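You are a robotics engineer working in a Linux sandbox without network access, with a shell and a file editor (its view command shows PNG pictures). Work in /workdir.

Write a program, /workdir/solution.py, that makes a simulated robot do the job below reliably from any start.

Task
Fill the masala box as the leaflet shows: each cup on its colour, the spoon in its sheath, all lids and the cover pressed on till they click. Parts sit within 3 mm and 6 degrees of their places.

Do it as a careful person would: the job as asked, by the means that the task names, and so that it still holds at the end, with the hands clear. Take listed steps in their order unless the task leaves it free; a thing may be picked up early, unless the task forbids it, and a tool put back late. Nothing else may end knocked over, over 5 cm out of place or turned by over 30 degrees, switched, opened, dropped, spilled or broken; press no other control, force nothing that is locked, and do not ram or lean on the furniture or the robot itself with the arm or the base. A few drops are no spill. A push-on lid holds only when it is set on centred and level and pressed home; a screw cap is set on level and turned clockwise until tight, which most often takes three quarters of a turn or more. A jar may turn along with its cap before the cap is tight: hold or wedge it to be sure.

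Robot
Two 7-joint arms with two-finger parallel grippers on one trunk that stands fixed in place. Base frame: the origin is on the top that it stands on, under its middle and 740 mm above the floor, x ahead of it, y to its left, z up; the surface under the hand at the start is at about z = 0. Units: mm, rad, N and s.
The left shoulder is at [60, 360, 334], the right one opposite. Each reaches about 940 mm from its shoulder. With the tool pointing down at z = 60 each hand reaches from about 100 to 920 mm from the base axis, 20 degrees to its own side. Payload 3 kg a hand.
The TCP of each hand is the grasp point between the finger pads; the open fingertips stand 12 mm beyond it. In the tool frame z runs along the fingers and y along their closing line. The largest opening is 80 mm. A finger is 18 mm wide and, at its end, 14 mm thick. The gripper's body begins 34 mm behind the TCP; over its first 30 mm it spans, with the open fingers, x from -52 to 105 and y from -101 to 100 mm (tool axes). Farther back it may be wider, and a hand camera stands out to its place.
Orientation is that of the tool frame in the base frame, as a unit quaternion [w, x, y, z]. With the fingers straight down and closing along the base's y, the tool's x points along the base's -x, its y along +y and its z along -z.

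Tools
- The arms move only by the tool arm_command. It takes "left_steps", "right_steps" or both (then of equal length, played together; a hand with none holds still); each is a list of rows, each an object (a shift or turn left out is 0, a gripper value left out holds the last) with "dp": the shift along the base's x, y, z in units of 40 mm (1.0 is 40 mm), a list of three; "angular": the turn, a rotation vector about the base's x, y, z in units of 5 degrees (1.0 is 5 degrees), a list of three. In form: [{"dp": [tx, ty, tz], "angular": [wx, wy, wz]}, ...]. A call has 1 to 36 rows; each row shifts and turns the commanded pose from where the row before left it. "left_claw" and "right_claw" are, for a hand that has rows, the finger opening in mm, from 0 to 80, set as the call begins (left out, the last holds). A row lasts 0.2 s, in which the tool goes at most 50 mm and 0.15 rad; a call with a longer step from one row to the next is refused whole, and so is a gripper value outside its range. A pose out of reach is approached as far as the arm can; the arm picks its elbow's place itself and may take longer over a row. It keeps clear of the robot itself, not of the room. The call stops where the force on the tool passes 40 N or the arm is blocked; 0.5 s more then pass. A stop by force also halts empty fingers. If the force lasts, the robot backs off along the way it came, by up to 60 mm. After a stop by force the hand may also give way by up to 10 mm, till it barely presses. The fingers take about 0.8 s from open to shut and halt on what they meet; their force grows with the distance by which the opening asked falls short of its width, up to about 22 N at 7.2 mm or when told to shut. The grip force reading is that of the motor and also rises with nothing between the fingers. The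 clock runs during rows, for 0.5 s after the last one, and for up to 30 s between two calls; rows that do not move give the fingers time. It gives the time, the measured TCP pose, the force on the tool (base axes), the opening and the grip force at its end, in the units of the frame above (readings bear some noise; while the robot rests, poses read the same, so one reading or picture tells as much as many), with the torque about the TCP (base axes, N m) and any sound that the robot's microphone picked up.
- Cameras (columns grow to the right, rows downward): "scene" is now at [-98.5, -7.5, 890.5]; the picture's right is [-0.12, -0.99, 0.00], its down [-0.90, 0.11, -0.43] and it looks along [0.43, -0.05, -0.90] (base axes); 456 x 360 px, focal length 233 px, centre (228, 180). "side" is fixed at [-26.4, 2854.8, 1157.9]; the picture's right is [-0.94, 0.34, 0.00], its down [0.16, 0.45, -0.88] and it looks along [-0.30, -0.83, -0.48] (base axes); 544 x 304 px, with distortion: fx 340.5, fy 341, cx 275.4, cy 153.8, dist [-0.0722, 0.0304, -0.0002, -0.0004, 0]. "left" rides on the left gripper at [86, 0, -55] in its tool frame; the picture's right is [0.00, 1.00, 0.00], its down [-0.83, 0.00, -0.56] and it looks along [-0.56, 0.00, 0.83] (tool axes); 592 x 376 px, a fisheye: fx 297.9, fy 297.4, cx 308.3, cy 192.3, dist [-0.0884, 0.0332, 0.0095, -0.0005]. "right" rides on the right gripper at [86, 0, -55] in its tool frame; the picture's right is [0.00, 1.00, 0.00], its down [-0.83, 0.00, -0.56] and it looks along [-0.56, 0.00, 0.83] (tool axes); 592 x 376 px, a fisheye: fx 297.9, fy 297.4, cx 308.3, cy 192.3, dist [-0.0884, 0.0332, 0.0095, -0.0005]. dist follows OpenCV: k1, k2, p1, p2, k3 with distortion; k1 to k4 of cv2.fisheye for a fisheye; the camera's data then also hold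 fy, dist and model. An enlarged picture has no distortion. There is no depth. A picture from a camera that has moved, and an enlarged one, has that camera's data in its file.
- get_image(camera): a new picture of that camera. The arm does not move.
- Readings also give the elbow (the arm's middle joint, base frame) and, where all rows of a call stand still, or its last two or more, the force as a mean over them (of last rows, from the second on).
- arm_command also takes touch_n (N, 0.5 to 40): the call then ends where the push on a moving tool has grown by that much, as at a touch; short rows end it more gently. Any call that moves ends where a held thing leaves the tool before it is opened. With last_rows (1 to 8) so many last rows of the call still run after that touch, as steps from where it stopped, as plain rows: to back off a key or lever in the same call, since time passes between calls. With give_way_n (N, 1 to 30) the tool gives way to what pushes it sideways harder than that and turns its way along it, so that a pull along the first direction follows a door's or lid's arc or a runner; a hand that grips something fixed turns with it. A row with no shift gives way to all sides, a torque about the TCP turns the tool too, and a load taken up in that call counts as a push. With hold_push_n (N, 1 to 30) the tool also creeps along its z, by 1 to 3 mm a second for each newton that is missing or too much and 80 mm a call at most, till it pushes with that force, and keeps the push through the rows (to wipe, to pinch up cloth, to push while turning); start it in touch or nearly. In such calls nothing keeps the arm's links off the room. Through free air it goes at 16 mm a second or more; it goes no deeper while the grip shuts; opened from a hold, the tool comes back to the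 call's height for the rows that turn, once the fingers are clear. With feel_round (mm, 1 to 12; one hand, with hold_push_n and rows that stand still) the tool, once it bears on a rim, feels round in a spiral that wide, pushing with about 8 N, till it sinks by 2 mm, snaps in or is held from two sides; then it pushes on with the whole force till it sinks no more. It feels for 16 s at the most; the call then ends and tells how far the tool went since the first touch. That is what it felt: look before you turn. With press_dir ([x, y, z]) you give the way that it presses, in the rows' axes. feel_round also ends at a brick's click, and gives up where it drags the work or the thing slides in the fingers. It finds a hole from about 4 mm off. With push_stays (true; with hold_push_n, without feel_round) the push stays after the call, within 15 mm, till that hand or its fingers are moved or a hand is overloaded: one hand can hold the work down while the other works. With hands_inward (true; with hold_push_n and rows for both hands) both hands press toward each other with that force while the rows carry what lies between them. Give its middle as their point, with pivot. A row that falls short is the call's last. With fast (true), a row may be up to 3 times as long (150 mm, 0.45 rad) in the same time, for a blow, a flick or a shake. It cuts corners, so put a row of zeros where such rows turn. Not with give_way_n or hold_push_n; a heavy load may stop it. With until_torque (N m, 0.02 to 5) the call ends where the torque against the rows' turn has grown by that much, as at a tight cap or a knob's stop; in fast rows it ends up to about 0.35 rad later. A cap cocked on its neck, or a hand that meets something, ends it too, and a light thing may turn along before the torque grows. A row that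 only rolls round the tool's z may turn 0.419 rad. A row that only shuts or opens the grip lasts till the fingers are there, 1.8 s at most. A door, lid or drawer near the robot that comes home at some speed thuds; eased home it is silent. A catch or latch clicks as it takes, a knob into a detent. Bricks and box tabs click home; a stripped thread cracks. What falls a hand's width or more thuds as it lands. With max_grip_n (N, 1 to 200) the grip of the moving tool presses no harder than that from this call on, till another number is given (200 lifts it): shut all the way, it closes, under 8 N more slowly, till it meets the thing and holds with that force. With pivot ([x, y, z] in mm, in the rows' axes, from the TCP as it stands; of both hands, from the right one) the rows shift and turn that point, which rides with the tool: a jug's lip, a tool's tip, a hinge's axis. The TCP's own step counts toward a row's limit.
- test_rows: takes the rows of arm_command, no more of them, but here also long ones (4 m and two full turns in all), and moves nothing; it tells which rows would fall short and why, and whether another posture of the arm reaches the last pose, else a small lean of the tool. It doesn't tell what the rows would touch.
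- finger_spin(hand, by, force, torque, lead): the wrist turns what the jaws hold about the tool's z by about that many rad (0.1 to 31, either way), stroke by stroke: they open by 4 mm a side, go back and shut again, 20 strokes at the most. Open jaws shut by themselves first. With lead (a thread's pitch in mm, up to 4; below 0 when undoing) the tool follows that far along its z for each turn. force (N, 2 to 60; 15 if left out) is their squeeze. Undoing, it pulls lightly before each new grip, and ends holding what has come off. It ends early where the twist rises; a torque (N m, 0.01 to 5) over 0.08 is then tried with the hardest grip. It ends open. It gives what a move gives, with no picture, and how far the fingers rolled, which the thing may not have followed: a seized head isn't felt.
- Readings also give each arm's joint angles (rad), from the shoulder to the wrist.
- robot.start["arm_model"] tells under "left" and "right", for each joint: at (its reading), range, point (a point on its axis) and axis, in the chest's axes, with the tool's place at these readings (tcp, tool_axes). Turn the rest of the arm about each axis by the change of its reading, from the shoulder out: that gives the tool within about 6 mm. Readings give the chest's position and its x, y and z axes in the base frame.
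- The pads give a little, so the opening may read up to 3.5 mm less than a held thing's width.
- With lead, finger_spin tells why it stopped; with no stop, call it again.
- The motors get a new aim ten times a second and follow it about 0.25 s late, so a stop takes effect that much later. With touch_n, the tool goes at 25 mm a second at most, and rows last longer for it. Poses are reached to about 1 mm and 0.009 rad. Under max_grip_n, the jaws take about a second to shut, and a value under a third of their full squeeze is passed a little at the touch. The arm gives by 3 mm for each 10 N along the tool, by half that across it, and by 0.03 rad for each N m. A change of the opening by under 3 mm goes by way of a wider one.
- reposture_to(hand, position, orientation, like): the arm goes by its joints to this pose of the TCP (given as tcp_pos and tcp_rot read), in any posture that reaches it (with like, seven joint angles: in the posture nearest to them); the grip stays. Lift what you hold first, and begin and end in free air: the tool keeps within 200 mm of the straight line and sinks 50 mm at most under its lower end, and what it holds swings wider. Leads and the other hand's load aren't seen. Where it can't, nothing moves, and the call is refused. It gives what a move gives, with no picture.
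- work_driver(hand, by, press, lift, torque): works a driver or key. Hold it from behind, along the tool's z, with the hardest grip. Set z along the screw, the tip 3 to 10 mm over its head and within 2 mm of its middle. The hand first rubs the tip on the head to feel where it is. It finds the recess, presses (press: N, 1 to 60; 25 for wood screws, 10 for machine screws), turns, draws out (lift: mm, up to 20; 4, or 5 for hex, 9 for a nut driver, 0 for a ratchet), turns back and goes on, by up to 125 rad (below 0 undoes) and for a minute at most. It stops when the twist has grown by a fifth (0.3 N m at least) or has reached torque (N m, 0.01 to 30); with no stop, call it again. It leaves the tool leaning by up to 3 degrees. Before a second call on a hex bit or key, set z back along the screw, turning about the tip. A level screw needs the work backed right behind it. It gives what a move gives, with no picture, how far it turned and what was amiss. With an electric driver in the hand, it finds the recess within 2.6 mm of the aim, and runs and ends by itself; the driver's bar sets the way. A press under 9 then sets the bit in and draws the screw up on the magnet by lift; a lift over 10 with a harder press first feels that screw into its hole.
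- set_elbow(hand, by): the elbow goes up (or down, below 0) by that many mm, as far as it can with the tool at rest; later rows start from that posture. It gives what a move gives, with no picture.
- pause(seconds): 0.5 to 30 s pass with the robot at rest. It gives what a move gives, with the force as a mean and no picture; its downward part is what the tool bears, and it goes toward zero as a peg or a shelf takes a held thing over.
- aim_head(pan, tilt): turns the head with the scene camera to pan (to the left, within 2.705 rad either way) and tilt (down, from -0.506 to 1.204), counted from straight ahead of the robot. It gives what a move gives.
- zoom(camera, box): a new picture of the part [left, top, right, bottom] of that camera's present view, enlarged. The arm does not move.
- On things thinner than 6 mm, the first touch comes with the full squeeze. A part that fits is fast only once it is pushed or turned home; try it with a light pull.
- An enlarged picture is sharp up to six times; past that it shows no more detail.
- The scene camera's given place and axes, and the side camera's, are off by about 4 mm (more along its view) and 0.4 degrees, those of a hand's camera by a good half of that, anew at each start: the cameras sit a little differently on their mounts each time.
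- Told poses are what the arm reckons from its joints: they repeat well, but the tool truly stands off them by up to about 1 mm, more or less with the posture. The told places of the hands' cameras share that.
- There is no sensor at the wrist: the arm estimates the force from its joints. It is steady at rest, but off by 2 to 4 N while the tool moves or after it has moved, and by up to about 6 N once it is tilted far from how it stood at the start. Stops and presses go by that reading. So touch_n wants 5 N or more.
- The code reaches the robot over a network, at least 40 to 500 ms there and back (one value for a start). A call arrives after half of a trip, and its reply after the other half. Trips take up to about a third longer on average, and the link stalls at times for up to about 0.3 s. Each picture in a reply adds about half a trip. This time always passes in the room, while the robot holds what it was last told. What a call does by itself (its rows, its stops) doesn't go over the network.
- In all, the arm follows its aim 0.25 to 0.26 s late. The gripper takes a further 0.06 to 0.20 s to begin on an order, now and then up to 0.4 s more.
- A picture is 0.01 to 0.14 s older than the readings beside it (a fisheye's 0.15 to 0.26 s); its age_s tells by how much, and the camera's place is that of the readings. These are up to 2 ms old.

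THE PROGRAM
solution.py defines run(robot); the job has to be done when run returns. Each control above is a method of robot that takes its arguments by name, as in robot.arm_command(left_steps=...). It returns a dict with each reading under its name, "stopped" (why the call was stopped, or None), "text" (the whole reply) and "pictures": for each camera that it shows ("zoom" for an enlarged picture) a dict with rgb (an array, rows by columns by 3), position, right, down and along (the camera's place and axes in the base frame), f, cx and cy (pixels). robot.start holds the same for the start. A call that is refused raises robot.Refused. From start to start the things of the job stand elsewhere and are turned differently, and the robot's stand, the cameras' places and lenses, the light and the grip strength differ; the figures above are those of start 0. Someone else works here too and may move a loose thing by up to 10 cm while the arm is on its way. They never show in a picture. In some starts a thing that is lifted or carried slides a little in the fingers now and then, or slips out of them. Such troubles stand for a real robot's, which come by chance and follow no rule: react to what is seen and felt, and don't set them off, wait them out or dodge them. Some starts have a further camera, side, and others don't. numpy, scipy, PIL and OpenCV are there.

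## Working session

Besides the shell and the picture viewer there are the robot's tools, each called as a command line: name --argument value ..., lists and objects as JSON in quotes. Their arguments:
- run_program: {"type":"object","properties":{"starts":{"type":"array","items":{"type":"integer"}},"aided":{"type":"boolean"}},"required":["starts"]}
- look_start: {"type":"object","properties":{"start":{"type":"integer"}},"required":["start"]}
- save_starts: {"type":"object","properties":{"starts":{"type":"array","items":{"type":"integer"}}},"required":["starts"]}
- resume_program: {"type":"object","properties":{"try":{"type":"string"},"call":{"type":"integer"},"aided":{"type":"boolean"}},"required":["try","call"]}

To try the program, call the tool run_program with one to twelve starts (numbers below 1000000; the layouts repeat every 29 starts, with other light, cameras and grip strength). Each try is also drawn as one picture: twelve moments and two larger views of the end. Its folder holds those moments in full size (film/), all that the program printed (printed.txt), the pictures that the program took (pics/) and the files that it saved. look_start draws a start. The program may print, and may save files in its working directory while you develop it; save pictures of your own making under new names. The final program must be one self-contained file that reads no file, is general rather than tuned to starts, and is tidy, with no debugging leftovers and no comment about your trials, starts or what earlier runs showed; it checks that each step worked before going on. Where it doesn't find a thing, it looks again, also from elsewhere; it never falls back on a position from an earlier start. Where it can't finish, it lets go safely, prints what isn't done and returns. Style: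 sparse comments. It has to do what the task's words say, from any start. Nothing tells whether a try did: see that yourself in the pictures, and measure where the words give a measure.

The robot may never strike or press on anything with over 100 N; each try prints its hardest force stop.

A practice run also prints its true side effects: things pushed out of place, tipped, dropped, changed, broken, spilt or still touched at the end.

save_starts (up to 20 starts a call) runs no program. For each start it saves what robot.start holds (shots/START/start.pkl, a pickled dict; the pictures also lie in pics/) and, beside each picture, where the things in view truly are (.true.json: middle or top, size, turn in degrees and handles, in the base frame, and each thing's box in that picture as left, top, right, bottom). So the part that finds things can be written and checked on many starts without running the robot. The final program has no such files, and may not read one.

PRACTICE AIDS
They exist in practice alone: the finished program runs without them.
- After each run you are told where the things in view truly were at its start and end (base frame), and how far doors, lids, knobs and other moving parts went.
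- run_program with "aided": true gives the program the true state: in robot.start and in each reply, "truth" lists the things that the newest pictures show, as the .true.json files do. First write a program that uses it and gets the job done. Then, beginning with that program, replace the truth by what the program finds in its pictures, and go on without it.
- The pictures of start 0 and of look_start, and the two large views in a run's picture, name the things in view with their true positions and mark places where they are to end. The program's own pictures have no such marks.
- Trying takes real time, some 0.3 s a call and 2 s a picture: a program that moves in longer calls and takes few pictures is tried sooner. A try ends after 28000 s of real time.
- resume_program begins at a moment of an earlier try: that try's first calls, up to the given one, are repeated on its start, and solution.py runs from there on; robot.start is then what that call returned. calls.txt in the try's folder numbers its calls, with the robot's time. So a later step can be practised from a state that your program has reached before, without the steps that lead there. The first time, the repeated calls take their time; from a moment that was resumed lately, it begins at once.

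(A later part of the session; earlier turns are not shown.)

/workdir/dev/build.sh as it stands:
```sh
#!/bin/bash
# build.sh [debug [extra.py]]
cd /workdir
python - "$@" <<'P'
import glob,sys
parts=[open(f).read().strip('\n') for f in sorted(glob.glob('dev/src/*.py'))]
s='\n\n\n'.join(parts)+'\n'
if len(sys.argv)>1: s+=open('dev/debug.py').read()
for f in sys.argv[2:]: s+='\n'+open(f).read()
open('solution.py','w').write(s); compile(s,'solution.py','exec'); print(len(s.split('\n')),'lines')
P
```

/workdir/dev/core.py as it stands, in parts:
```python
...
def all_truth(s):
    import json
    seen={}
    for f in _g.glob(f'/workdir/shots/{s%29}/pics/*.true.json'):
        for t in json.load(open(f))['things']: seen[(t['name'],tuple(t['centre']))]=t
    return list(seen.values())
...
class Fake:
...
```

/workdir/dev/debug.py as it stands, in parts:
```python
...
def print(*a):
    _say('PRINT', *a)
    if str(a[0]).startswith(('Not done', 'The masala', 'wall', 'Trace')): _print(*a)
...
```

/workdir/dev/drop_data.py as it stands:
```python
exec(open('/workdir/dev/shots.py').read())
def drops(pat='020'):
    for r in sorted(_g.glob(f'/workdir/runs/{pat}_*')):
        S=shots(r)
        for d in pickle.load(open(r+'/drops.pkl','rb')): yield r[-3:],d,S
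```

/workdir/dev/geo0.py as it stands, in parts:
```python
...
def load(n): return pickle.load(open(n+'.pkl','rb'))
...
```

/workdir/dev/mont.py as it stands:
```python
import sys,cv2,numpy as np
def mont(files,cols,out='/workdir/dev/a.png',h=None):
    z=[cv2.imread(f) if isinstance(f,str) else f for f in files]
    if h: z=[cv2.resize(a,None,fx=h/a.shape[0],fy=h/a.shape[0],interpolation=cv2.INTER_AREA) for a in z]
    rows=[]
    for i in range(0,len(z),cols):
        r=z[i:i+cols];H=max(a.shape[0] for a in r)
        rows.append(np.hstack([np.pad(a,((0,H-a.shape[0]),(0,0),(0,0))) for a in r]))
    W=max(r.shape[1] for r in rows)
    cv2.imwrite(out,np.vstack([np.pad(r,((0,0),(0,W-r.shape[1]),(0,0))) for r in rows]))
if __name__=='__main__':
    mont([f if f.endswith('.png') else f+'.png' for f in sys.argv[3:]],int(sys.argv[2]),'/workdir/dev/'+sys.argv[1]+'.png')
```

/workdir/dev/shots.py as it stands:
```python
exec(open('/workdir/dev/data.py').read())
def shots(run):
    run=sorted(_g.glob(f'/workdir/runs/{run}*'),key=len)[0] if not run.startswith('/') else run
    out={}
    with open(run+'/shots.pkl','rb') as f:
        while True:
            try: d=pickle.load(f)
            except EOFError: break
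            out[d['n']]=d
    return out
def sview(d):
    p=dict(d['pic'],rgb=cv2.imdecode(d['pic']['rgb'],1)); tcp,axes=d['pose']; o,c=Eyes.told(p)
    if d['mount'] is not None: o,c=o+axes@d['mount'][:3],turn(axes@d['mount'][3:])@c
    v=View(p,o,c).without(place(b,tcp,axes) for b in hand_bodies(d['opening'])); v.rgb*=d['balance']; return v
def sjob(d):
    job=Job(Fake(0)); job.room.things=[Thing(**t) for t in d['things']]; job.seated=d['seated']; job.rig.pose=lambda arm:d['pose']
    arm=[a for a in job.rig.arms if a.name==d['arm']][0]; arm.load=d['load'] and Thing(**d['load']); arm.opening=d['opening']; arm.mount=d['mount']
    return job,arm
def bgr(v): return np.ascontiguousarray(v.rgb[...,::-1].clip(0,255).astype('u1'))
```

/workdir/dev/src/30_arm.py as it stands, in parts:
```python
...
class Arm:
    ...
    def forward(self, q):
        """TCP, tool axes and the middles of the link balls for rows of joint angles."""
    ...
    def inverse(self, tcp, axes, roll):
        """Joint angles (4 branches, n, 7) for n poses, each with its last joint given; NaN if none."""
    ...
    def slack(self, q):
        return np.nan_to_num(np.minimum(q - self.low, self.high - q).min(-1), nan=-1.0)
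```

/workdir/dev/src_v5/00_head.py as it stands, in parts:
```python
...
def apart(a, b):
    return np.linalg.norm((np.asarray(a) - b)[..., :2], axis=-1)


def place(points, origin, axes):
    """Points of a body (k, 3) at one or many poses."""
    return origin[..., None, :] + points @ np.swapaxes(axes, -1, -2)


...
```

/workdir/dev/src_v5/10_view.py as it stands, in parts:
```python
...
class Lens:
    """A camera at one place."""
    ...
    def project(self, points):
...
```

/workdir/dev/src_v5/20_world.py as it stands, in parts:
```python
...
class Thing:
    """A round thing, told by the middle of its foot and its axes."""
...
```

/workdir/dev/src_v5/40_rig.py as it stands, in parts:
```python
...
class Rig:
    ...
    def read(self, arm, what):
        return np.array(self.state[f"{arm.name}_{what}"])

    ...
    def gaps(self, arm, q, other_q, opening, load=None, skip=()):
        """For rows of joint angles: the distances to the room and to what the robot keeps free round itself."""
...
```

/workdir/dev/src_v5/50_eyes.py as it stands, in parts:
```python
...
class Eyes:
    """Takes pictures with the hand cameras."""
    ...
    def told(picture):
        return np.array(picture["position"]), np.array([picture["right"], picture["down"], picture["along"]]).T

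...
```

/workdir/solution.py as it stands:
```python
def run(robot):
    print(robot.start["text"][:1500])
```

```bash
cd /workdir; sed -n 17,22p dev/calls_2008.txt; python - <<'P'
exec(open('/workdir/dev/drop_data.py').read())
from collections import defaultdict
D=defaultdict(list)
for r,d,S in drops():
    t=d['true']
    box=[Thing(**u) for u in S[d['wide']]['things'] if u['kind']=='box'][0]
    D[d['kind'],d['tag']].append(t and f"{r}:t{t['tilt']} z{t['centre'][2]} d{apart(np.array(t['centre']),d['at']):.0f}"+(f" r{apart(np.array(t['centre']),box.pos):.0f}" if d['tag']=='box' else ''))
for k,v in D.items(): print(k,' | '.join(map(str,v)))
P
```

```text
us 227:385.2:zoom 228:386.0:test 229:387.9:arm_ 230:391.1:arm_ 231:393.4:arm_ 232:397.1:repo 233:397.4:test 234:398.8:paus 235:399.2:zoom 236:400.0:test 237:401.5:arm_ 238:406.8:arm_ 239:408.5:arm_ 24
0:411.6:arm_ 241:412.9:paus 242:413.3:zoom 243:416.6:repo 244:418.0:paus 245:418.4:zoom 246:424.7:arm_ 247:428.6:repo 248:432.3:repo 249:432.6:test 250:434.0:paus 251:434.4:zoom 252:435.4:test 253:437
.3:arm_ 254:440.0:arm_ 255:441.5:arm_ 256:443.8:arm_ 257:446.9:repo 258:449.4:repo 259:449.8:test 260:451.2:paus 261:451.6:zoom 262:452.4:test 263:454.4:arm_ 264:457.7:arm_ 265:460.0:arm_ 266:464.8:re
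po 267:467.7:repo 268:468.0:test 269:469.4:paus 270:469.8:zoom 271:470.5:test 272:472.0:arm_ 273:477.3:arm_ 274:479.5:arm_ 275:482.6:arm_ 276:484.0:paus 277:484.4:zoom 278:487.5:repo 279:489.9:repo 28
0:492.6:repo 281:494.0:paus 282:494.4:zoom 283:500.4:arm_ 284:503.1:repo 285:505.8:repo 286:507.9:repo 287:509.6:repo 288:510.1:test 289:511.4:paus 290:511.8:zoom 291:512.7:test 292:514.6:arm_ 293:517
.2:arm_ 294:518.7:arm_ 295:521.0:arm_ 296:523.7:repo 297:525.7:repo 298:526.1:test 299:527.5:paus 300:527.8:zoom 301:528.6:test 302:530.5:arm_ 303:533.8:arm_ 304:536.1:arm_ 305:540.6:repo 306:541.0:te
('lid', 'box') 401:t90 z33.0 d79 r84 | 402:t0 z78.0 d1 r93 | 403:t150 z17.0 d52 r70 | 406:t150 z17.0 d35 r55 | 407:t180 z12.0 d88 r185 | 408:t150 z17.0 d55 r72 | 409:t149 z17.0 d30 r54 | 412:t11 z61.0 d3 r15
('capped', 'table') 401:t85 z40.0 d31 | 402:t85 z40.0 d37 | 403:t85 z28.0 d30 | 403:t0 z31.0 d54 | 405:t149 z45.0 d25 | 405:t85 z40.0 d44 | 406:t0 z19.0 d36 | 407:t0 z19.0 d38 | 407:t149 z33.0 d14 | 408:t85 z28.0 d97 | 410:t84 z28.0 d113 | 411:t0 z31.0 d56 | 411:t85 z40.0 d19 | 412:t85 z40.0 d20
('cover', 'box') None | None | None | None | None | None | None | None | None | None
('lid', 'cup') 402:t48 z42.0 d7 | 403:t17 z20.0 d3 | 404:t50 z30.0 d22 | 405:t31 z37.0 d3 | 405:t17 z20.0 d1 | 406:t62 z32.0 d47 | 407:t46 z42.0 d8 | 409:t0 z24.0 d4 | 410:t180 z24.0 d66 | 411:t180 z12.0 d62 | 412:t65 z31.0 d45
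('spoon', 'table') 403:t90 z16.0 d31 | 409:t90 z16.0 d31
('lid', 'table') 403:t180 z12.0 d65 | 403:t0 z24.0 d33 | 405:t180 z12.0 d27 | 407:t150 z13.0 d76 | 411:t150 z13.0 d51
('capped', 'box') 404:t84 z32.0 d38 r57 | 405:t0 z30.0 d1 r47 | 410:t84 z32.0 d7 r58 | 411:t74 z34.0 d63 r63
```

```bash
cd /workdir; dev/build.sh debug
```

```text
1750 lines
```

run_program --starts '[2007,2008,2004,2009]' --aided true

```text
start 2007: the program ran to its end; ended at 646 s after 454 calls; force stops 0; side effects: none; picture: runs/028_start2007/film.png
truly, at the start (base frame, mm): masala box middle [372.0, -245.0, 33.0], turned -90.0 degrees; salt cup middle [582.0, 38.0, 19.0], turned -112.0 degrees; turmeric cup middle [425.0, 248.0, 19.0], turned 13.0 degrees; pepper cup middle [494.0, -87.0, 31.0], turned -3.0 degrees; chilli cup middle [366.0, 122.0, 31.0], turned -179.0 degrees; cardamom cup middle [545.0, 153.0, 25.0], turned -6.0 degrees; coriander cup middle [329.0, 218.0, 25.0], turned 96.0 degrees; fenugreek cup middle [220.0, -245.0, 19.0], turned -55.0 degrees; cup lid middle [174.0, -61.0, 12.0], turned 29.0 degrees; cup lid middle [388.0, -78.0, 24.0], turned 4.0 degrees; cup lid middle [246.0, 197.0, 24.0], turned 25.0 degrees; cup lid middle [402.0, 35.0, 24.0], turned 31.0 degrees; cup lid middle [239.0, -403.0, 22.0], turned -37.0 degrees; cup lid middle [238.0, -580.0, 24.0], turned 27.0 degrees; cup lid middle [173.0, -678.0, 12.0], turned 102.0 degrees; window cover middle [502.0, -592.0, 30.0], turned -7.0 degrees
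truly, at the end (base frame, mm): masala box middle [373.0, -245.0, 33.0], turned -90.0 degrees; salt cup middle [373.0, -246.0, 23.0], turned -122.0 degrees; turmeric cup middle [374.0, -309.0, 23.0], turned 83.0 degrees; pepper cup middle [428.0, -277.0, 23.0], turned -173.0 degrees; chilli cup middle [428.0, -214.0, 23.0], turned 71.0 degrees; cardamom cup middle [373.0, -181.0, 23.0], turned 164.0 degrees; coriander cup middle [318.0, -213.0, 23.0], turned 66.0 degrees; fenugreek cup middle [317.0, -277.0, 23.0], turned -55.0 degrees; spice spoon middle [458.0, -245.0, 33.0], turned -90.0 degrees; cup lid middle [428.0, -277.0, 46.0], turned -161.0 degrees; cup lid middle [373.0, -246.0, 46.0], turned 24.0 degrees; cup lid middle [373.0, -181.0, 46.0], turned 114.0 degrees; cup lid middle [428.0, -214.0, 46.0], turned -129.0 degrees; cup lid middle [318.0, -213.0, 46.0], turned -109.0 degrees; cup lid middle [317.0, -277.0, 46.0], turned 96.0 degrees; cup lid middle [374.0, -309.0, 46.0], turned -118.0 degrees
The masala box is filled and closed.
wall 1061 cpu 87 calls 453 rss 191

start 2008: the program ran to its end; ended at 869 s after 474 calls; force stops 0; side effects: none; picture: runs/028_start2008/film.png
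truly, at the start (base frame, mm): masala box middle [339.0, -49.0, 33.0], turned 91.0 degrees; salt cup middle [491.0, 176.0, 31.0], turned -175.0 degrees; turmeric cup middle [500.0, 12.0, 19.0], turned -81.0 degrees; pepper cup middle [555.0, 269.0, 19.0], turned 173.0 degrees; chilli cup middle [408.0, 255.0, 31.0], turned -90.0 degrees; cardamom cup middle [334.0, 291.0, 31.0], turned 14.0 degrees; coriander cup middle [563.0, 349.0, 19.0], turned 23.0 degrees; fenugreek cup middle [166.0, 105.0, 19.0], turned 171.0 degrees; spice spoon middle [252.0, 145.0, 41.0], turned -90.0 degrees; cup lid middle [324.0, 135.0, 24.0], turned 68.0 degrees; cup lid middle [308.0, 440.0, 12.0], turned -27.0 degrees; cup lid middle [205.0, 423.0, 18.0], turned -111.0 degrees; cup lid middle [239.0, 305.0, 24.0], turned -116.0 degrees; cup lid middle [152.0, 26.0, 12.0], turned -90.0 degrees; cup lid middle [157.0, -144.0, 12.0], turned 80.0 degrees; cup lid middle [296.0, -503.0, 20.0], turned -71.0 degrees
truly, at the end (base frame, mm): masala box middle [339.0, -49.0, 33.0], turned 91.0 degrees; salt cup middle [339.0, -50.0, 23.0], turned -174.0 degrees; turmeric cup middle [337.0, 15.0, 23.0], turned -40.0 degrees; pepper cup middle [282.0, -19.0, 23.0], turned 155.0 degrees; chilli cup middle [284.0, -83.0, 23.0], turned -48.0 degrees; cardamom cup middle [341.0, -113.0, 23.0], turned 106.0 degrees; coriander cup middle [396.0, -80.0, 23.0], turned -86.0 degrees; fenugreek cup middle [393.0, -16.0, 23.0], turned -177.0 degrees; spice spoon middle [254.0, -51.0, 33.0], turned 91.0 degrees; cup lid middle [339.0, -50.0, 46.0], turned 59.0 degrees; cup lid middle [282.0, -19.0, 46.0], turned -95.0 degrees; cup lid middle [396.0, -80.0, 46.0], turned -170.0 degrees; cup lid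 middle [393.0, -16.0, 46.0], turned -64.0 degrees; cup lid middle [337.0, 15.0, 46.0], turned 152.0 degrees; cup lid middle [284.0, -83.0, 46.0], turned 122.0 degrees; cup lid middle [341.0, -113.0, 46.0], turned 30.0 degrees
The masala box is filled and closed.
wall 1294 cpu 114 calls 474 rss 193

start 2004: the program ran to its end; ended at 702 s after 471 calls; force stops 0; side effects: none; picture: runs/028_start2004/film.png
truly, at the start (base frame, mm): masala box middle [349.0, -155.0, 33.0], turned -171.0 degrees; salt cup middle [387.0, 74.0, 31.0], turned 81.0 degrees; turmeric cup middle [160.0, -97.0, 19.0], turned -3.0 degrees; pepper cup middle [312.0, 320.0, 25.0], turned 24.0 degrees; chilli cup middle [441.0, 155.0, 31.0], turned -94.0 degrees; cardamom cup middle [546.0, 176.0, 25.0], turned 85.0 degrees; coriander cup middle [472.0, 270.0, 31.0], turned -35.0 degrees; fenugreek cup middle [560.0, 264.0, 19.0], turned -8.0 degrees; cup lid middle [176.0, 37.0, 12.0], turned 159.0 degrees; cup lid middle [153.0, 233.0, 12.0], turned 175.0 degrees; cup lid middle [221.0, 345.0, 12.0], turned 52.0 degrees; cup lid middle [245.0, 204.0, 24.0], turned 84.0 degrees; cup lid middle [152.0, -261.0, 12.0], turned 176.0 degrees; cup lid middle [295.0, -616.0, 18.0], turned -83.0 degrees; window cover middle [464.0, -507.0, 30.0], turned 169.0 degrees; masala leaflet middle [642.0, -145.0, 133.0], turned -90.0 degrees
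truly, at the end (base frame, mm): masala box middle [348.0, -155.0, 33.0], turned -171.0 degrees; salt cup middle [348.0, -155.0, 23.0], turned 50.0 degrees; turmeric cup middle [285.0, -165.0, 23.0], turned 65.0 degrees; pepper cup middle [325.0, -215.0, 23.0], turned 84.0 degrees; chilli cup middle [388.0, -205.0, 23.0], turned -15.0 degrees; cardamom cup middle [411.0, -145.0, 23.0], turned 154.0 degrees; coriander cup middle [371.0, -96.0, 23.0], turned -135.0 degrees; fenugreek cup middle [309.0, -106.0, 23.0], turned 82.0 degrees; spice spoon middle [362.0, -239.0, 33.0], turned -173.0 degrees; cup lid middle [348.0, -155.0, 46.0], turned 138.0 degrees; cup lid middle [285.0, -165.0, 46.0], turned -48.0 degrees; cup lid middle [309.0, -106.0, 46.0], turned 111.0 degrees; cup lid middle [325.0, -215.0, 46.0], turned 103.0 degrees; cup lid middle [371.0, -96.0, 46.0], turned -4.0 degrees; cup lid middle [411.0, -145.0, 46.0], turned -20.0 degrees; cup lid middle [388.0, -205.0, 46.0], turned 56.0 degrees
The masala box is filled and closed.
wall 1119 cpu 92 calls 470 rss 189

start 2009: the program ran to its end; ended at 867 s after 496 calls; force stops 0; side effects: none; picture: runs/028_start2009/film.png
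truly, at the start (base frame, mm): masala box middle [391.0, -175.0, 33.0], turned -96.0 degrees; salt cup middle [496.0, -5.0, 26.0], turned -8.0 degrees; turmeric cup middle [391.0, 87.0, 31.0], turned 76.0 degrees; pepper cup middle [586.0, 168.0, 19.0], turned -110.0 degrees; chilli cup middle [160.0, 127.0, 19.0], turned -23.0 degrees; cardamom cup middle [521.0, 251.0, 31.0], turned 4.0 degrees; coriander cup middle [171.0, 225.0, 19.0], turned 152.0 degrees; fenugreek cup middle [174.0, 34.0, 19.0], turned 96.0 degrees; cup lid middle [377.0, 211.0, 24.0], turned -113.0 degrees; cup lid middle [493.0, 343.0, 12.0], turned 88.0 degrees; cup lid middle [218.0, -79.0, 12.0], turned -151.0 degrees; cup lid middle [242.0, 330.0, 12.0], turned 25.0 degrees; cup lid middle [171.0, -178.0, 12.0], turned 92.0 degrees; cup lid middle [443.0, -346.0, 24.0], turned -65.0 degrees; window cover middle [431.0, -564.0, 30.0], turned -68.0 degrees; masala leaflet middle [649.0, -141.0, 133.0], turned -89.0 degrees
truly, at the end (base frame, mm): masala box middle [392.0, -175.0, 33.0], turned -96.0 degrees; salt cup middle [392.0, -176.0, 23.0], turned -5.0 degrees; turmeric cup middle [385.0, -239.0, 23.0], turned 51.0 degrees; pepper cup middle [444.0, -213.0, 23.0], turned 64.0 degrees; chilli cup middle [450.0, -149.0, 23.0], turned 1.0 degrees; cardamom cup middle [399.0, -111.0, 23.0], turned -2.0 degrees; coriander cup middle [340.0, -138.0, 23.0], turned -145.0 degrees; fenugreek cup middle [333.0, -201.0, 23.0], turned 70.0 degrees; spice spoon middle [476.0, -184.0, 33.0], turned -97.0 degrees; cup lid middle [450.0, -149.0, 46.0], turned -149.0 degrees; cup lid middle [392.0, -176.0, 46.0], turned -29.0 degrees; cup lid middle [444.0, -213.0, 46.0], turned 43.0 degrees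; cup lid middle [340.0, -138.0, 46.0], turned 89.0 degrees; cup lid middle [399.0, -111.0, 46.0], turned -93.0 degrees; cup lid middle [385.0, -239.0, 46.0], turned 59.0 degrees; cup lid middle [333.0, -201.0, 46.0], turned 106.0 degrees
The masala box is filled and closed.
wall 1281 cpu 105 calls 495 rss 190
```

```bash
cd /workdir; python - <<'P'
import re
L=[l.split() for l in open('runs/026_start2007/calls.txt')]
m={'reposture_to':'R','arm_command':'A','pause':'p','zoom':'z','get_image':'G','test_rows':'t'}
out='';prev=0
for n,t,_,k in L:
    t=float(t); c=m[k]
    out+=(f'A{t-prev:.1f}' if c=='A' else c)+(f'[{n}] ' if c=='z' and int(n)>70 else ''); prev=t
print(out)
P
cat > solution.py <<'P'
def run(robot):
    print(robot.start["text"][:1500])
P
```

```text
RRRpGzzzzRpGzzzRpGzzzzRpGzzzzzRRRRpGzzzzzzRpGzzzzzzRpGzzzzzRpGRpGRpGzzRRRA2.9pz[76] A3.2pz[79] A3.4pz[82] RRRA3.0pz[88] A3.0pz[91] A3.3pz[94] A1.8RRRtpz[101] tA1.6A2.5A1.6A2.0Rtpz[110] tA1.5A3.0A1.4A2.2pz[117] Rpz[120] A2.8Rtpz[125] tA1.6A2.4A1.2A1.9Rtpz[134] tA1.5A3.0A2.0RRtpz[143] tA1.2A4.9A1.7A16.8A2.3A2.8pz[152] Rpz[155] A4.7Rtpz[160] tA1.6A2.4A1.1A2.0Rtpz[169] tA1.6A2.8A1.9Rtpz[177] tA1.2A5.1A1.5A2.8pz[184] Rpz[187] A4.5RRtpz[193] tA1.5A2.4A1.0A2.0Rtpz[202] tA1.5A3.0A2.0Rtpz[210] tA1.2A5.0A1.4A2.7pz[217] Rpz[220] A4.5RRRtpz[227] tA1.4A2.3A1.2A2.0Rtpz[236] tA1.6A3.2A2.0RRtpz[245] tA1.2A5.1A1.0A2.8pz[252] RRpz[256] A4.2RRtpz[262] tA1.6A2.4A1.2A2.0RRRtpz[273] tA1.6A2.7A2.0RRRtpz[283] tA1.2A5.3A1.4A2.8pz[290] RRRRpz[296] A4.6RRRtpz[303] tA1.5A2.4A1.0A2.0Rtpz[312] tA1.5A3.0A1.9RRtpz[321] tA1.4A4.9A1.0A2.9pz[328] RRpz[332] A3.7RRtpz[338] tA1.6A2.5A1.2A2.0RRtpz[348] tA1.6A2.8A2.0Rtpz[356] tA1.3A3.3A1.0A2.0A2.1Rtpz[366] tA1.6A2.3A1.2A2.0Rtpz[375] tA1.2A5.3A1.0A2.8pz[382] A1.7RRRtpz[389] tA2.2A2.6A1.1A2.4Rtpz[398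] tA1.6A2.8A1.7A1.4A2.1R
```

resume_program --try "026_start2008" --call 453

```text
start 2008: the program ran to its end; ended at 819 s after 0 calls; force stops 1, the hardest at 40 N; side effects: none; picture: runs/029_start2008/film.png
truly, at the start (base frame, mm): masala box middle [339.0, -49.0, 33.0], turned 91.0 degrees; salt cup middle [491.0, 176.0, 31.0], turned -175.0 degrees; turmeric cup middle [500.0, 12.0, 19.0], turned -81.0 degrees; pepper cup middle [555.0, 269.0, 19.0], turned 173.0 degrees; chilli cup middle [408.0, 255.0, 31.0], turned -90.0 degrees; cardamom cup middle [334.0, 291.0, 31.0], turned 14.0 degrees; coriander cup middle [563.0, 349.0, 19.0], turned 23.0 degrees; fenugreek cup middle [166.0, 105.0, 19.0], turned 171.0 degrees; spice spoon middle [252.0, 145.0, 41.0], turned -90.0 degrees; cup lid middle [324.0, 135.0, 24.0], turned 68.0 degrees; cup lid middle [308.0, 440.0, 12.0], turned -27.0 degrees; cup lid middle [205.0, 423.0, 18.0], turned -111.0 degrees; cup lid middle [239.0, 305.0, 24.0], turned -116.0 degrees; cup lid middle [152.0, 26.0, 12.0], turned -90.0 degrees; cup lid middle [157.0, -144.0, 12.0], turned 80.0 degrees; cup lid middle [296.0, -503.0, 20.0], turned -71.0 degrees
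truly, at the end (base frame, mm): masala box middle [339.0, -49.0, 33.0], turned 91.0 degrees; salt cup middle [339.0, -49.0, 23.0], turned -174.0 degrees; turmeric cup middle [337.0, 15.0, 23.0], turned -130.0 degrees; pepper cup middle [282.0, -18.0, 23.0], turned -35.0 degrees; chilli cup middle [284.0, -83.0, 23.0], turned -49.0 degrees; cardamom cup middle [341.0, -113.0, 23.0], turned -134.0 degrees; coriander cup middle [563.0, 349.0, 19.0], turned 23.0 degrees; fenugreek cup middle [393.0, -16.0, 23.0], turned -177.0 degrees; spice spoon middle [254.0, -51.0, 33.0], turned 91.0 degrees; cup lid middle [339.0, -49.0, 46.0], turned 60.0 degrees; cup lid middle [337.0, 15.0, 46.0], turned -156.0 degrees; cup lid middle [205.0, 423.0, 18.0], turned -111.0 degrees; cup lid middle [393.0, -16.0, 46.0], turned -54.0 degrees; cup lid middle [341.0, -113.0, 46.0], turned 152.0 degrees; cup lid middle [284.0, -83.0, 46.0], turned 122.0 degrees; cup lid middle [282.0, -18.0, 46.0], turned -90.0 degrees
time: 818.7
left_tcp_pos: [330.1, 519.6, 520.6]
left_tcp_rot: [0.001, -0.001, 1.0, 0.0]
left_wrist_force: [0.2, 0.5, -0.3]
left_moment: [-0.27, 0.12, 0.05]
left_width: 30.6
left_grip_force: 0.1
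left_joint angles: [-0.543, -0.744, 0.005, 2.255, 0.005, 1.628, -0.536]
left_elbow: [-70.8, 281.1, 622.0]
right_tcp_pos: [611.3, -121.7, 235.3]
right_tcp_rot: [-0.127, -0.438, 0.889, -0.028]
right_wrist_force: [0.3, 1.3, 0.1]
right_moment: [-0.04, -0.13, -0.07]
right_width: 23.3
right_grip_force: 0.1
right_joint angles: [0.473, 0.398, -0.051, 1.738, -0.047, 1.26, -0.473]
right_elbow: [239.0, -272.9, 593.0]
chest position: [-0.0, 0.0, 333.9]
chest axes: [[1.0, 0.0004, 0.0], [-0.0004, 1.0, 0.0], [0.0, 0.0, 1.0]]
head pan, tilt: [-0.077, 1.031]
stops so far: 1, the hardest at 40 N
stopped (right hand): the force on the tool passed its limit at 40 N (the readings are from after the stop); the commanded pose is now the measured one
```

```bash
cd /workdir; grep -A1 -h "<spoon.*<\|^ *<spoon" runs/028_start2008/log.txt | head -3 | cut -c1-200; grep -n "PRINT\|REFUSED\|UNREACH" runs/028*/log.txt | cut -c1-220; ls runs/029_start2008/ runs/029_start2008/film
```

```text
        <spoon [252.8 142.3  12. ] t0.0 y0.0 s0.65> -695.0 740.0 [ 555. -270.  175.]
[ 82 122] calibrate -> None left [ 4.4  0.1 -4.4] [ 0.4  1.3 -0.2]
--
runs/028_start2004/log.txt:103:[239 348]     REFUSED right reposture_to was refused: it found no way there; nothing moved [-2.71, 0.1, 1.72, 2.77, 2.88, -0.39, 1.35] [-1.46, -0.12, 1.27, 2.66, 1.6, 0.24, 1.48] [ 160.2 -5
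runs/028_start2004/log.txt:122:[277 415]     UNREACHED right way [220.5 344.5  26.9] lean 30 yaw -10 [0.56, 1.26, 1.01, 1.21, -0.41, 1.17, 1.51]
runs/028_start2004/log.txt:123:[277 415] PRINT turmeric cup capped and seated: the right arm cannot get there
runs/028_start2004/log.txt:230:[470 702] PRINT The masala box is filled and closed.
runs/028_start2004/log.txt:231:[470 702] PRINT wall 1119 cpu 92 calls 470 rss 189
runs/028_start2007/log.txt:147:[362 512]     REFUSED right reposture_to was refused: it found no way there; nothing moved [-1.23, -0.21, 1.38, 2.57, 0.24, 1.16, -0.15] [-1.42, 0.4, 1.69, 2.63, -0.4, 1.17, 0.31] [ 382.7 -
runs/028_start2007/log.txt:198:[453 646] PRINT The masala box is filled and closed.
runs/028_start2007/log.txt:199:[453 646] PRINT wall 1061 cpu 87 calls 453 rss 191
runs/028_start2008/log.txt:157:[339 609] PRINT coriander cup capped and seated: no clear way for the left arm
runs/028_start2008/log.txt:165:[349 635]     UNREACHED left way [206.1 428.9  28.3] lean 12 yaw -150 [-0.48, -0.08, -0.55, 2.96, -2.72, -0.38, -0.9]
runs/028_start2008/log.txt:167:[351 638]     UNREACHED left way [206.1 428.9  28.3] lean 12 yaw -180 [-0.85, -0.1, -0.21, 2.96, -2.69, -0.4, -1.48]
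runs/028_start2008/log.txt:170:[357 646] PRINT coriander cup capped and seated: the left hand was stopped on its way in
runs/028_start2008/log.txt:223:[474 869] PRINT The masala box is filled and closed.
runs/028_start2008/log.txt:224:[474 869] PRINT wall 1294 cpu 114 calls 474 rss 193
runs/028_start2009/log.txt:141:[396 689]     REFUSED right reposture_to was refused: it found no way there; nothing moved [0.66, 0.38, -1.52, 2.57, 0.73, 0.91, 0.18] [0.43, -0.53, 0.25, 2.78, 0.27, 1.13, 0.31] [ 318.7 -6
runs/028_start2009/log.txt:196:[495 866] PRINT The masala box is filled and closed.
runs/028_start2009/log.txt:197:[495 866] PRINT wall 1281 cpu 105 calls 495 rss 190
runs/029_start2008/:
calls.txt
film
film.png
printed.txt
solution.py

runs/029_start2008/film:
00_0s.png
01_33s.png
02_59s.png
03_96s.png
04_139s.png
05_203s.png
06_254s.png
07_357s.png
08_490s.png
09_641s.png
10_715s.png
11_819s.png
```

View /workdir/runs/029_start2008/film.png

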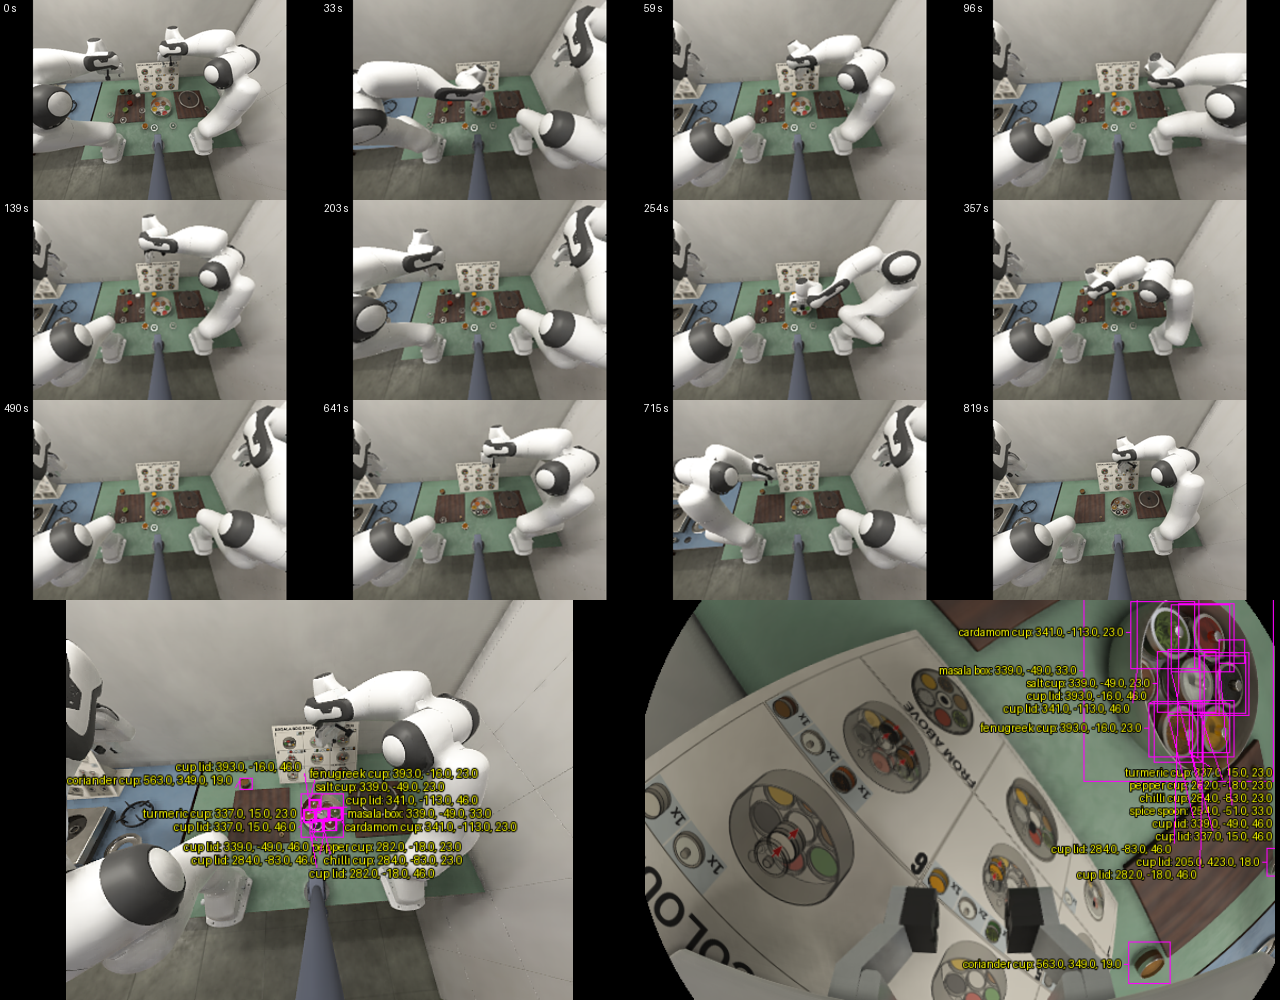

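```bash
cd /workdir; grep -h "\] *$" runs/028_start2008/log.txt | grep -v "^\[" | cut -c1-200; sed -n 150,185p runs/028_start2008/log.txt | cut -c1-200; ls runs/026_start2008/pics | grep -E "^(4[5-9]|5)" | grep json | tr '\n' ' '; cat dev/shots.py; cat dev/data.py | head -40
```

```text
        <spoon [252.8 142.3  12. ] t0.0 y0.0 s0.65> -695.0 740.0 [ 555. -270.  175.]
        <holder [252.8 142.3  12. ] t0.0 s0.65> -695.0 740.0 [ 550. -270.  170.]
[331 592]     grip -> 22.6 
[334 597]   sits -> True <capped fenugreek [393.2 -16.5   4. ] t0.3 s0.78> box err [-0.7 -1.   0. ] tilt 0 yaw 181.0
[334 597] fill (coriander)
[338 605]   inspect -> None left <cup coriander [562.2 347.6   0. ] t0.0 s0.71> err [-0.8 -1.4 -0.5] tilt 0
[338 605]   choose -> (left, <lid [ 0.   0.  24.5] t180.0 s0.00>, <lid [207.7 419.4  -1.3] t12.1 s0.75>) pitch 0
[338 605]   pick (left, <lid [ 0.   0.  24.5] t180.0 s0.00>, <lid [207.7 419.4  -1.3] t12.1 s0.75>)
[339 609]     grip -> 29.5 
[339 609] PRINT coriander cup capped and seated: no clear way for the left arm
[339 609] clear_hands ()
[340 622] fill (coriander)
[343 625]   inspect -> None left <cup coriander [562.1 348.    0.1] t0.0 s0.70> err [-0.9 -1.  -0.4] tilt 0
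[343 625]   choose -> (left, <lid [ 0.   0.  24.5] t180.0 s0.00>, <lid [207.7 419.4  -1.3] t12.1 s0.75>) pitch 0
[343 625]   pick (left, <lid [ 0.   0.  24.5] t180.0 s0.00>, <lid [207.7 419.4  -1.3] t12.1 s0.75>)
[348 635]     measure -> <lid [209.2 424.8   4.4] t12.0 s0.74>  err [ 2.7  3.8 -1.9] tilt 12
[349 635]     ! test_rows  ["left hand would fall short: row 3, 4 (row 3: the arm would meet the robot's body; short by 15.0 mm and 0.0 rad; another posture of the arm reaches the last pose"]
[349 635]     UNREACHED left way [206.1 428.9  28.3] lean 12 yaw -150 [-0.48, -0.08, -0.55, 2.96, -2.72, -0.38, -0.9]
[351 638]     ! test_rows  ["left hand would fall short: row 3, 4 (row 3: the arm would meet the robot's body; short by 16.0 mm and 0.0 rad; no clear posture reaches the last pose from here"]
[351 638]     UNREACHED left way [206.1 428.9  28.3] lean 12 yaw -180 [-0.85, -0.1, -0.21, 2.96, -2.69, -0.4, -1.48]
[355 642]     measure -> <lid [209.3 424.6   4.5] t12.1 s0.74>  err [ 2.7  3.6 -1.7] tilt 12
[357 646]     ! arm_command  ["left hand out of reach, approached as far as the arm can: row 5 (row 5: the arm would meet the robot's body; short by 13.0 mm and 0.0 rad)"]
[357 646] PRINT coriander cup capped and seated: the left hand was stopped on its way in
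[357 646] clear_hands ()
[358 648] survey ()
[397 720] survey -> None 
        <box [337.6 -49.6  -1.3] t0.0 y-178.4 s0.76>
        <cover [ 416.9 -345.8   13.3] t1.0 s0.80>
        <cup coriander [562.4 346.7   0.4] t0.0 s0.70>
        <lid [204.9 419.3   4.6] t11.9 s0.76>
        <holder [252.8 142.3  12. ] t0.0 s0.65> -695.0 740.0 [ 550. -270.  170.]
[397 720] fill (coriander)
[401 729]   inspect -> None right <cup coriander [563.2 348.2   0.5] t0.0 s0.71> err [ 0.2 -0.8 -0. ] tilt 0
[401 729]   choose -> (left, <lid [-18.6   0.   20. ] t130.0 s0.00>, <lid [204.9 419.3   4.6] t11.9 s0.76>) pitch 50
[401 729]   pick (left, <lid [-18.6   0.   20. ] t130.0 s0.00>, <lid [204.9 419.3   4.6] t11.9 s0.76>)
[407 743]     measure -> <lid [207.7 419.2   5.7] t12.0 s0.74>  err [ 1.3 -1.7 -0.6] tilt 12
[410 749]     lower -> -0.2 way [207.8 425.1  32.4] lean 48 yaw 7 off [-0.3  0.4 -0.3] F [-0.5  0.   2. ]
[411 750]     grip -> 12.3 
451_zoom.json 467_left.json 468_zoom.json 472_left.json 473_zoom.json 476_left.json 477_zoom.json 478_zoom.json 479_zoom.json 482_left.json 483_zoom.json 487_right.json 488_zoom.json 491_right.json 494_right.json 498_right.json 502_right.json 505_right.json 510_left.json 511_zoom.json 514_left.json 515_zoom.json 519_left.json 520_zoom.json 521_zoom.json 524_left.json 525_zoom.json 529_right.json 530_zoom.json 531_zoom.json 534_right.json 537_right.json 540_right.json 545_right.json 548_right.json 552_zoom.json 558_zoom.json 567_zoom.json 576_zoom.json 588_zoom.json 597_zoom.json exec(open('/workdir/dev/data.py').read())
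def shots(run):
    run=sorted(_g.glob(f'/workdir/runs/{run}*'),key=len)[0] if not run.startswith('/') else run
    out={}
    with open(run+'/shots.pkl','rb') as f:
        while True:
            try: d=pickle.load(f)
            except EOFError: break
            out[d['n']]=d
    return out
def sview(d):
    p=dict(d['pic'],rgb=cv2.imdecode(d['pic']['rgb'],1)); tcp,axes=d['pose']; o,c=Eyes.told(p)
    if d['mount'] is not None: o,c=o+axes@d['mount'][:3],turn(axes@d['mount'][3:])@c
    v=View(p,o,c).without(place(b,tcp,axes) for b in hand_bodies(d['opening'])); v.rgb*=d['balance']; return v
def sjob(d):
    job=Job(Fake(0)); job.room.things=[Thing(**t) for t in d['things']]; job.seated=d['seated']; job.rig.pose=lambda arm:d['pose']
    arm=[a for a in job.rig.arms if a.name==d['arm']][0]; arm.load=d['load'] and Thing(**d['load']); arm.opening=d['opening']; arm.mount=d['mount']
    return job,arm
def bgr(v): return np.ascontiguousarray(v.rgb[...,::-1].clip(0,255).astype('u1'))
exec(open('/workdir/dev/core.py').read())
RUNS=sorted(_g.glob('/workdir/runs/01[12]_start*'))
def dset(r): return pickle.load(open(r+'/data.pkl','rb'))
def mkview(d):
    p=d['pic']; v=View(p,np.array(p['position']),np.array([p['right'],p['down'],p['along']]).T).without([place(b,*d['pose']) for b in hand_bodies(d['opening'])])
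    if v.fisheye is not None:
        c=np.median(v.colour(place(np.array([(11,s*(d['opening']/2+y),z) for s in (1,-1) for y in np.linspace(13,20,5) for z in np.linspace(-16,-24,5)],float),*d['pose'])),0); v.rgb*=c.mean()/c
    return v
def full_truth(D):
    seen={}
    for T in [d['truth'] for d in D]+[all_truth(D[0]['layout'])]:
        for t in T or []:
            if not any(u['name']==t['name'] and np.linalg.norm(np.subtract(u['centre'],t['centre']))<8 for u in seen.values()): seen[len(seen)]=t
    return list(seen.values())
sys.path.insert(0,'/workdir/dev')
from mont import mont
def draw(v,t,shape=None,k=1,im=None,col=(0,255,0)):
    if im is None: im=cv2.resize(v.rgb[...,::-1].clip(0,255).astype('u1'),None,fx=k,fy=k,interpolation=cv2.INTER_CUBIC)
    P,n,seen=outline(v,SHAPES[t.kind] if shape is None else shape,t.pos,t.axes); uv=v.project(P); ok=v.sample(v.clear,uv)>.5
    for p,s,o in zip(uv,seen,ok):
        if s>.3: cv2.circle(im,tuple((((p+.5)*k-.5)*8).round().astype(int).tolist()),8,col if o else (0,0,255),-1,cv2.LINE_AA,3)
    return im
def crop(im,c,h):
    c=np.round(c).astype(int); return np.pad(im,((h,h),(h,h),(0,0)))[max(c[1],0):max(c[1],0)+2*h,max(c[0],0):max(c[0],0)+2*h]
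```

```bash
cd /workdir; cat dev/core.py | head -40; cat > dev/t51.py <<'P'
exec(open('/workdir/dev/shots.py').read())
import json
job=Job(Fake(0)); rig=job.rig; arm=rig.arms[1]; room=job.room
room.back_wall=740; room.right_wall=-695; room.leaflet=(550,-270,170)
def toolpose(n):
    j=json.load(open(f'/workdir/runs/026_start2008/pics/{n}.json')); j=j.get('camera',j) if isinstance(j.get('camera'),dict) else j
    o,c=Eyes.told(j); L=job.eyes.lenses[arm]; ax=c@L.axes.T; return o-ax@L.origin,ax
for n in ('498_right','502_right','505_right'): print(n,*toolpose(n))
q=np.array([0.473, 0.398, -0.051, 1.738, -0.047, 1.26, -0.473]); tcp,ax,b=arm.forward(q); print(tcp,ax)
P=place(HAND_BODY,tcp[0],ax[0]); g=room.gap(P); print(g.min(),P[g.argmin()],P[:,0].max(), rig.gaps(arm,q,rig.arms[0].rest,23))
p,a=toolpose('505_right'); roll=np.linspace(-3,3,601); Q=arm.inverse(np.tile(p,(601,1)),np.tile(a,(601,1,1)),roll).reshape(-1,7); Q=Q[arm.slack(Q)>.07]
q0=Q[np.argmin(np.abs(Q[:,2])+np.abs(Q[:,4]))]; print(q0.round(2))
for s in np.linspace(0,1.8,19):
    qq=q0+s*(q-q0); print(round(s,1),arm.forward(qq)[0][0],rig.gaps(arm,qq,rig.arms[0].rest,23))
P
python dev/t51.py
```

```text
import glob as _g, pickle, time, os, sys
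for _f in sorted(_g.glob('/workdir/dev/src/*.py')): exec(compile(open(_f).read(),_f,'exec'))
np.set_printoptions(precision=2,suppress=True,linewidth=160)
def truth_things(T):
    out=[]
    for t in T:
        k={'masala box':'box','cup lid':'lid','spice spoon':'spoon','window cover':'cover'}.get(t['name'],'cup' if t['name'].endswith(' cup') else None)
        if k: out.append(Thing(k,np.array(t['centre'])-[0,0,SIZE[k][1]/2],axes=rot(2,np.radians(t['yaw']+90)),spice=t['name'].split()[0] if k=='cup' else None))
    return out
def all_truth(s):
    import json
    seen={}
    for f in _g.glob(f'/workdir/shots/{s%29}/pics/*.true.json'):
        for t in json.load(open(f))['things']: seen[(t['name'],tuple(t['centre']))]=t
    return list(seen.values())
OFFS={s:0 for s in (0,7,11,20,23)}; OFFS.update({s:-200 for s in (2,6,10,14,15,18,22,24,25)}); OFFS[27]=-150
def truth_room(s):
    o=OFFS.get(s%29,-100); dx=-50 if s%29==27 else 0
    return Room(truth_things(all_truth(s)),800+dx,-720+o,(545+dx,-255+o,165+o))
class Fake:
    Refused=RuntimeError
    def __init__(s,n): s.start=pickle.load(open(f'/workdir/shots/{n}/start.pkl','rb'))
def which_start(robot):
    p=np.array(robot.start['left_tcp_pos'])
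    box=[t for t in robot.start['truth'] if t['name']=='salt cup'][0]['centre']
    return min(range(29),key=lambda s:np.linalg.norm(np.array([t for t in all_truth(s) if t['name']=='salt cup'][0]['centre'])-box))
def extra(s): return [l for l in s['text'].split('\n') if not l.startswith(('left_','right_','chest','head','time','left j','right j'))]
def park(rig,arm):
    p=np.array([380,560,380.]) if arm.name=='left' else np.array([390,-470,400.])
    rig.travel(arm,rig.postures(arm,[Approach(tool_down(0),p,p)],nearness=0)[0][2])
def keep(name,r,cam,rig=None):
    p=r['pictures'][cam]
    cv2.imwrite(name+'.png',p['rgb'][...,::-1])
    pickle.dump(dict(pic=p,truth=r.get('truth'),state=rig and {k:v for k,v in rig.state.items() if k!='pictures'}),open(name+'.pkl','wb'))
    return p
498_right [ 291.62 -584.06  264.88] [[-0.7  -0.64 -0.31]
 [-0.59  0.77 -0.26]
 [ 0.41  0.   -0.91]]
502_right [ 541.5  -583.86  264.79] [[-0.7  -0.64 -0.31]
 [-0.59  0.77 -0.27]
 [ 0.41 -0.   -0.91]]
505_right [ 555.15 -399.08  265.  ] [[-0.91 -0.   -0.41]
 [-0.    1.    0.  ]
 [ 0.41  0.   -0.91]]
[[ 610.58 -120.84  235.46]] [[[-0.58 -0.79 -0.2 ]
  [-0.77  0.61 -0.16]
  [ 0.25  0.06 -0.97]]]
16.90700329190895 [ 723.09 -149.65  320.29] 723.092996708091 (array([16.91]), array([165.36]))
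[-0.08  0.17  0.01  1.98 -0.03  1.41 -0.06]
0.0 [ 555.18 -399.34  265.27] (array([46.35]), array([224.95]))
0.1 [ 567.24 -375.52  262.65] (array([37.95]), array([221.75]))
0.2 [ 578.06 -350.61  259.93] (array([31.11]), array([217.93]))
0.3 [ 587.55 -324.67  257.14] (array([25.9]), array([213.51]))
0.4 [ 595.63 -297.77  254.26] (array([22.39]), array([208.46]))
0.5 [ 602.23 -269.98  251.3 ] (array([20.62]), array([202.8]))
0.6 [ 607.27 -241.39  248.27] (array([20.65]), array([196.52]))
0.7 [ 610.68 -212.09  245.16] (array([22.52]), array([189.63]))
0.8 [ 612.41 -182.16  241.99] (array([20.24]), array([182.14]))
0.9 [ 612.4  -151.71  238.75] (array([17.28]), array([174.04]))
1.0 [ 610.58 -120.84  235.46] (array([16.91]), array([165.36]))
1.1 [606.92 -89.65 232.11] (array([19.21]), array([156.1]))
1.2 [601.37 -58.26 228.71] (array([21.99]), array([146.27]))
1.3 [593.91 -26.77 225.26] (array([25.44]), array([135.9]))
1.4 [584.49   4.69 221.77] (array([31.21]), array([124.99]))
1.5 [573.11  36.01 218.24] (array([39.32]), array([113.56]))
1.6 [559.74  67.05 214.67] (array([49.8]), array([101.64]))
1.7 [544.38  97.71 211.07] (array([62.64]), array([89.25]))
1.8 [527.04 127.85 207.44] (array([77.82]), array([76.42]))
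```

```bash
cd /workdir; cat > dev/t52.py <<'P'
exec(open('/workdir/dev/shots.py').read())
import json
ims=[]
for n in ('487_right','505_right','482_left','529_right'):
    j=json.load(open(f'/workdir/runs/026_start2008/pics/{n}.json')); im=cv2.imread(f'/workdir/runs/026_start2008/pics/{n}.png'); j['rgb']=im
    L=Lens(j,*Eyes.told(j))
    C=np.array([(555,-260,0),(555,160,0),(748,160,265),(748,-260,265),(555,-260,0)],float)
    for a,b in zip(C,C[1:]): cv2.polylines(im,[L.project(np.linspace(a,b,30)).round().astype(np.int32)],False,(0,0,255),1)
    for x,col in((740,(255,0,0)),(800,(0,255,255))): cv2.polylines(im,[L.project(np.linspace([x,-700,0],[x,500,0],60)).round().astype(np.int32)],False,col,1)
    ims.append(im)
cv2.imwrite('/workdir/dev/a.png',np.vstack([np.hstack(ims[:2]),np.hstack(ims[2:])]))
print([t for t in all_truth(7) if 'leaf' in t['name']])
P
python dev/t52.py
```

```text
[]
```

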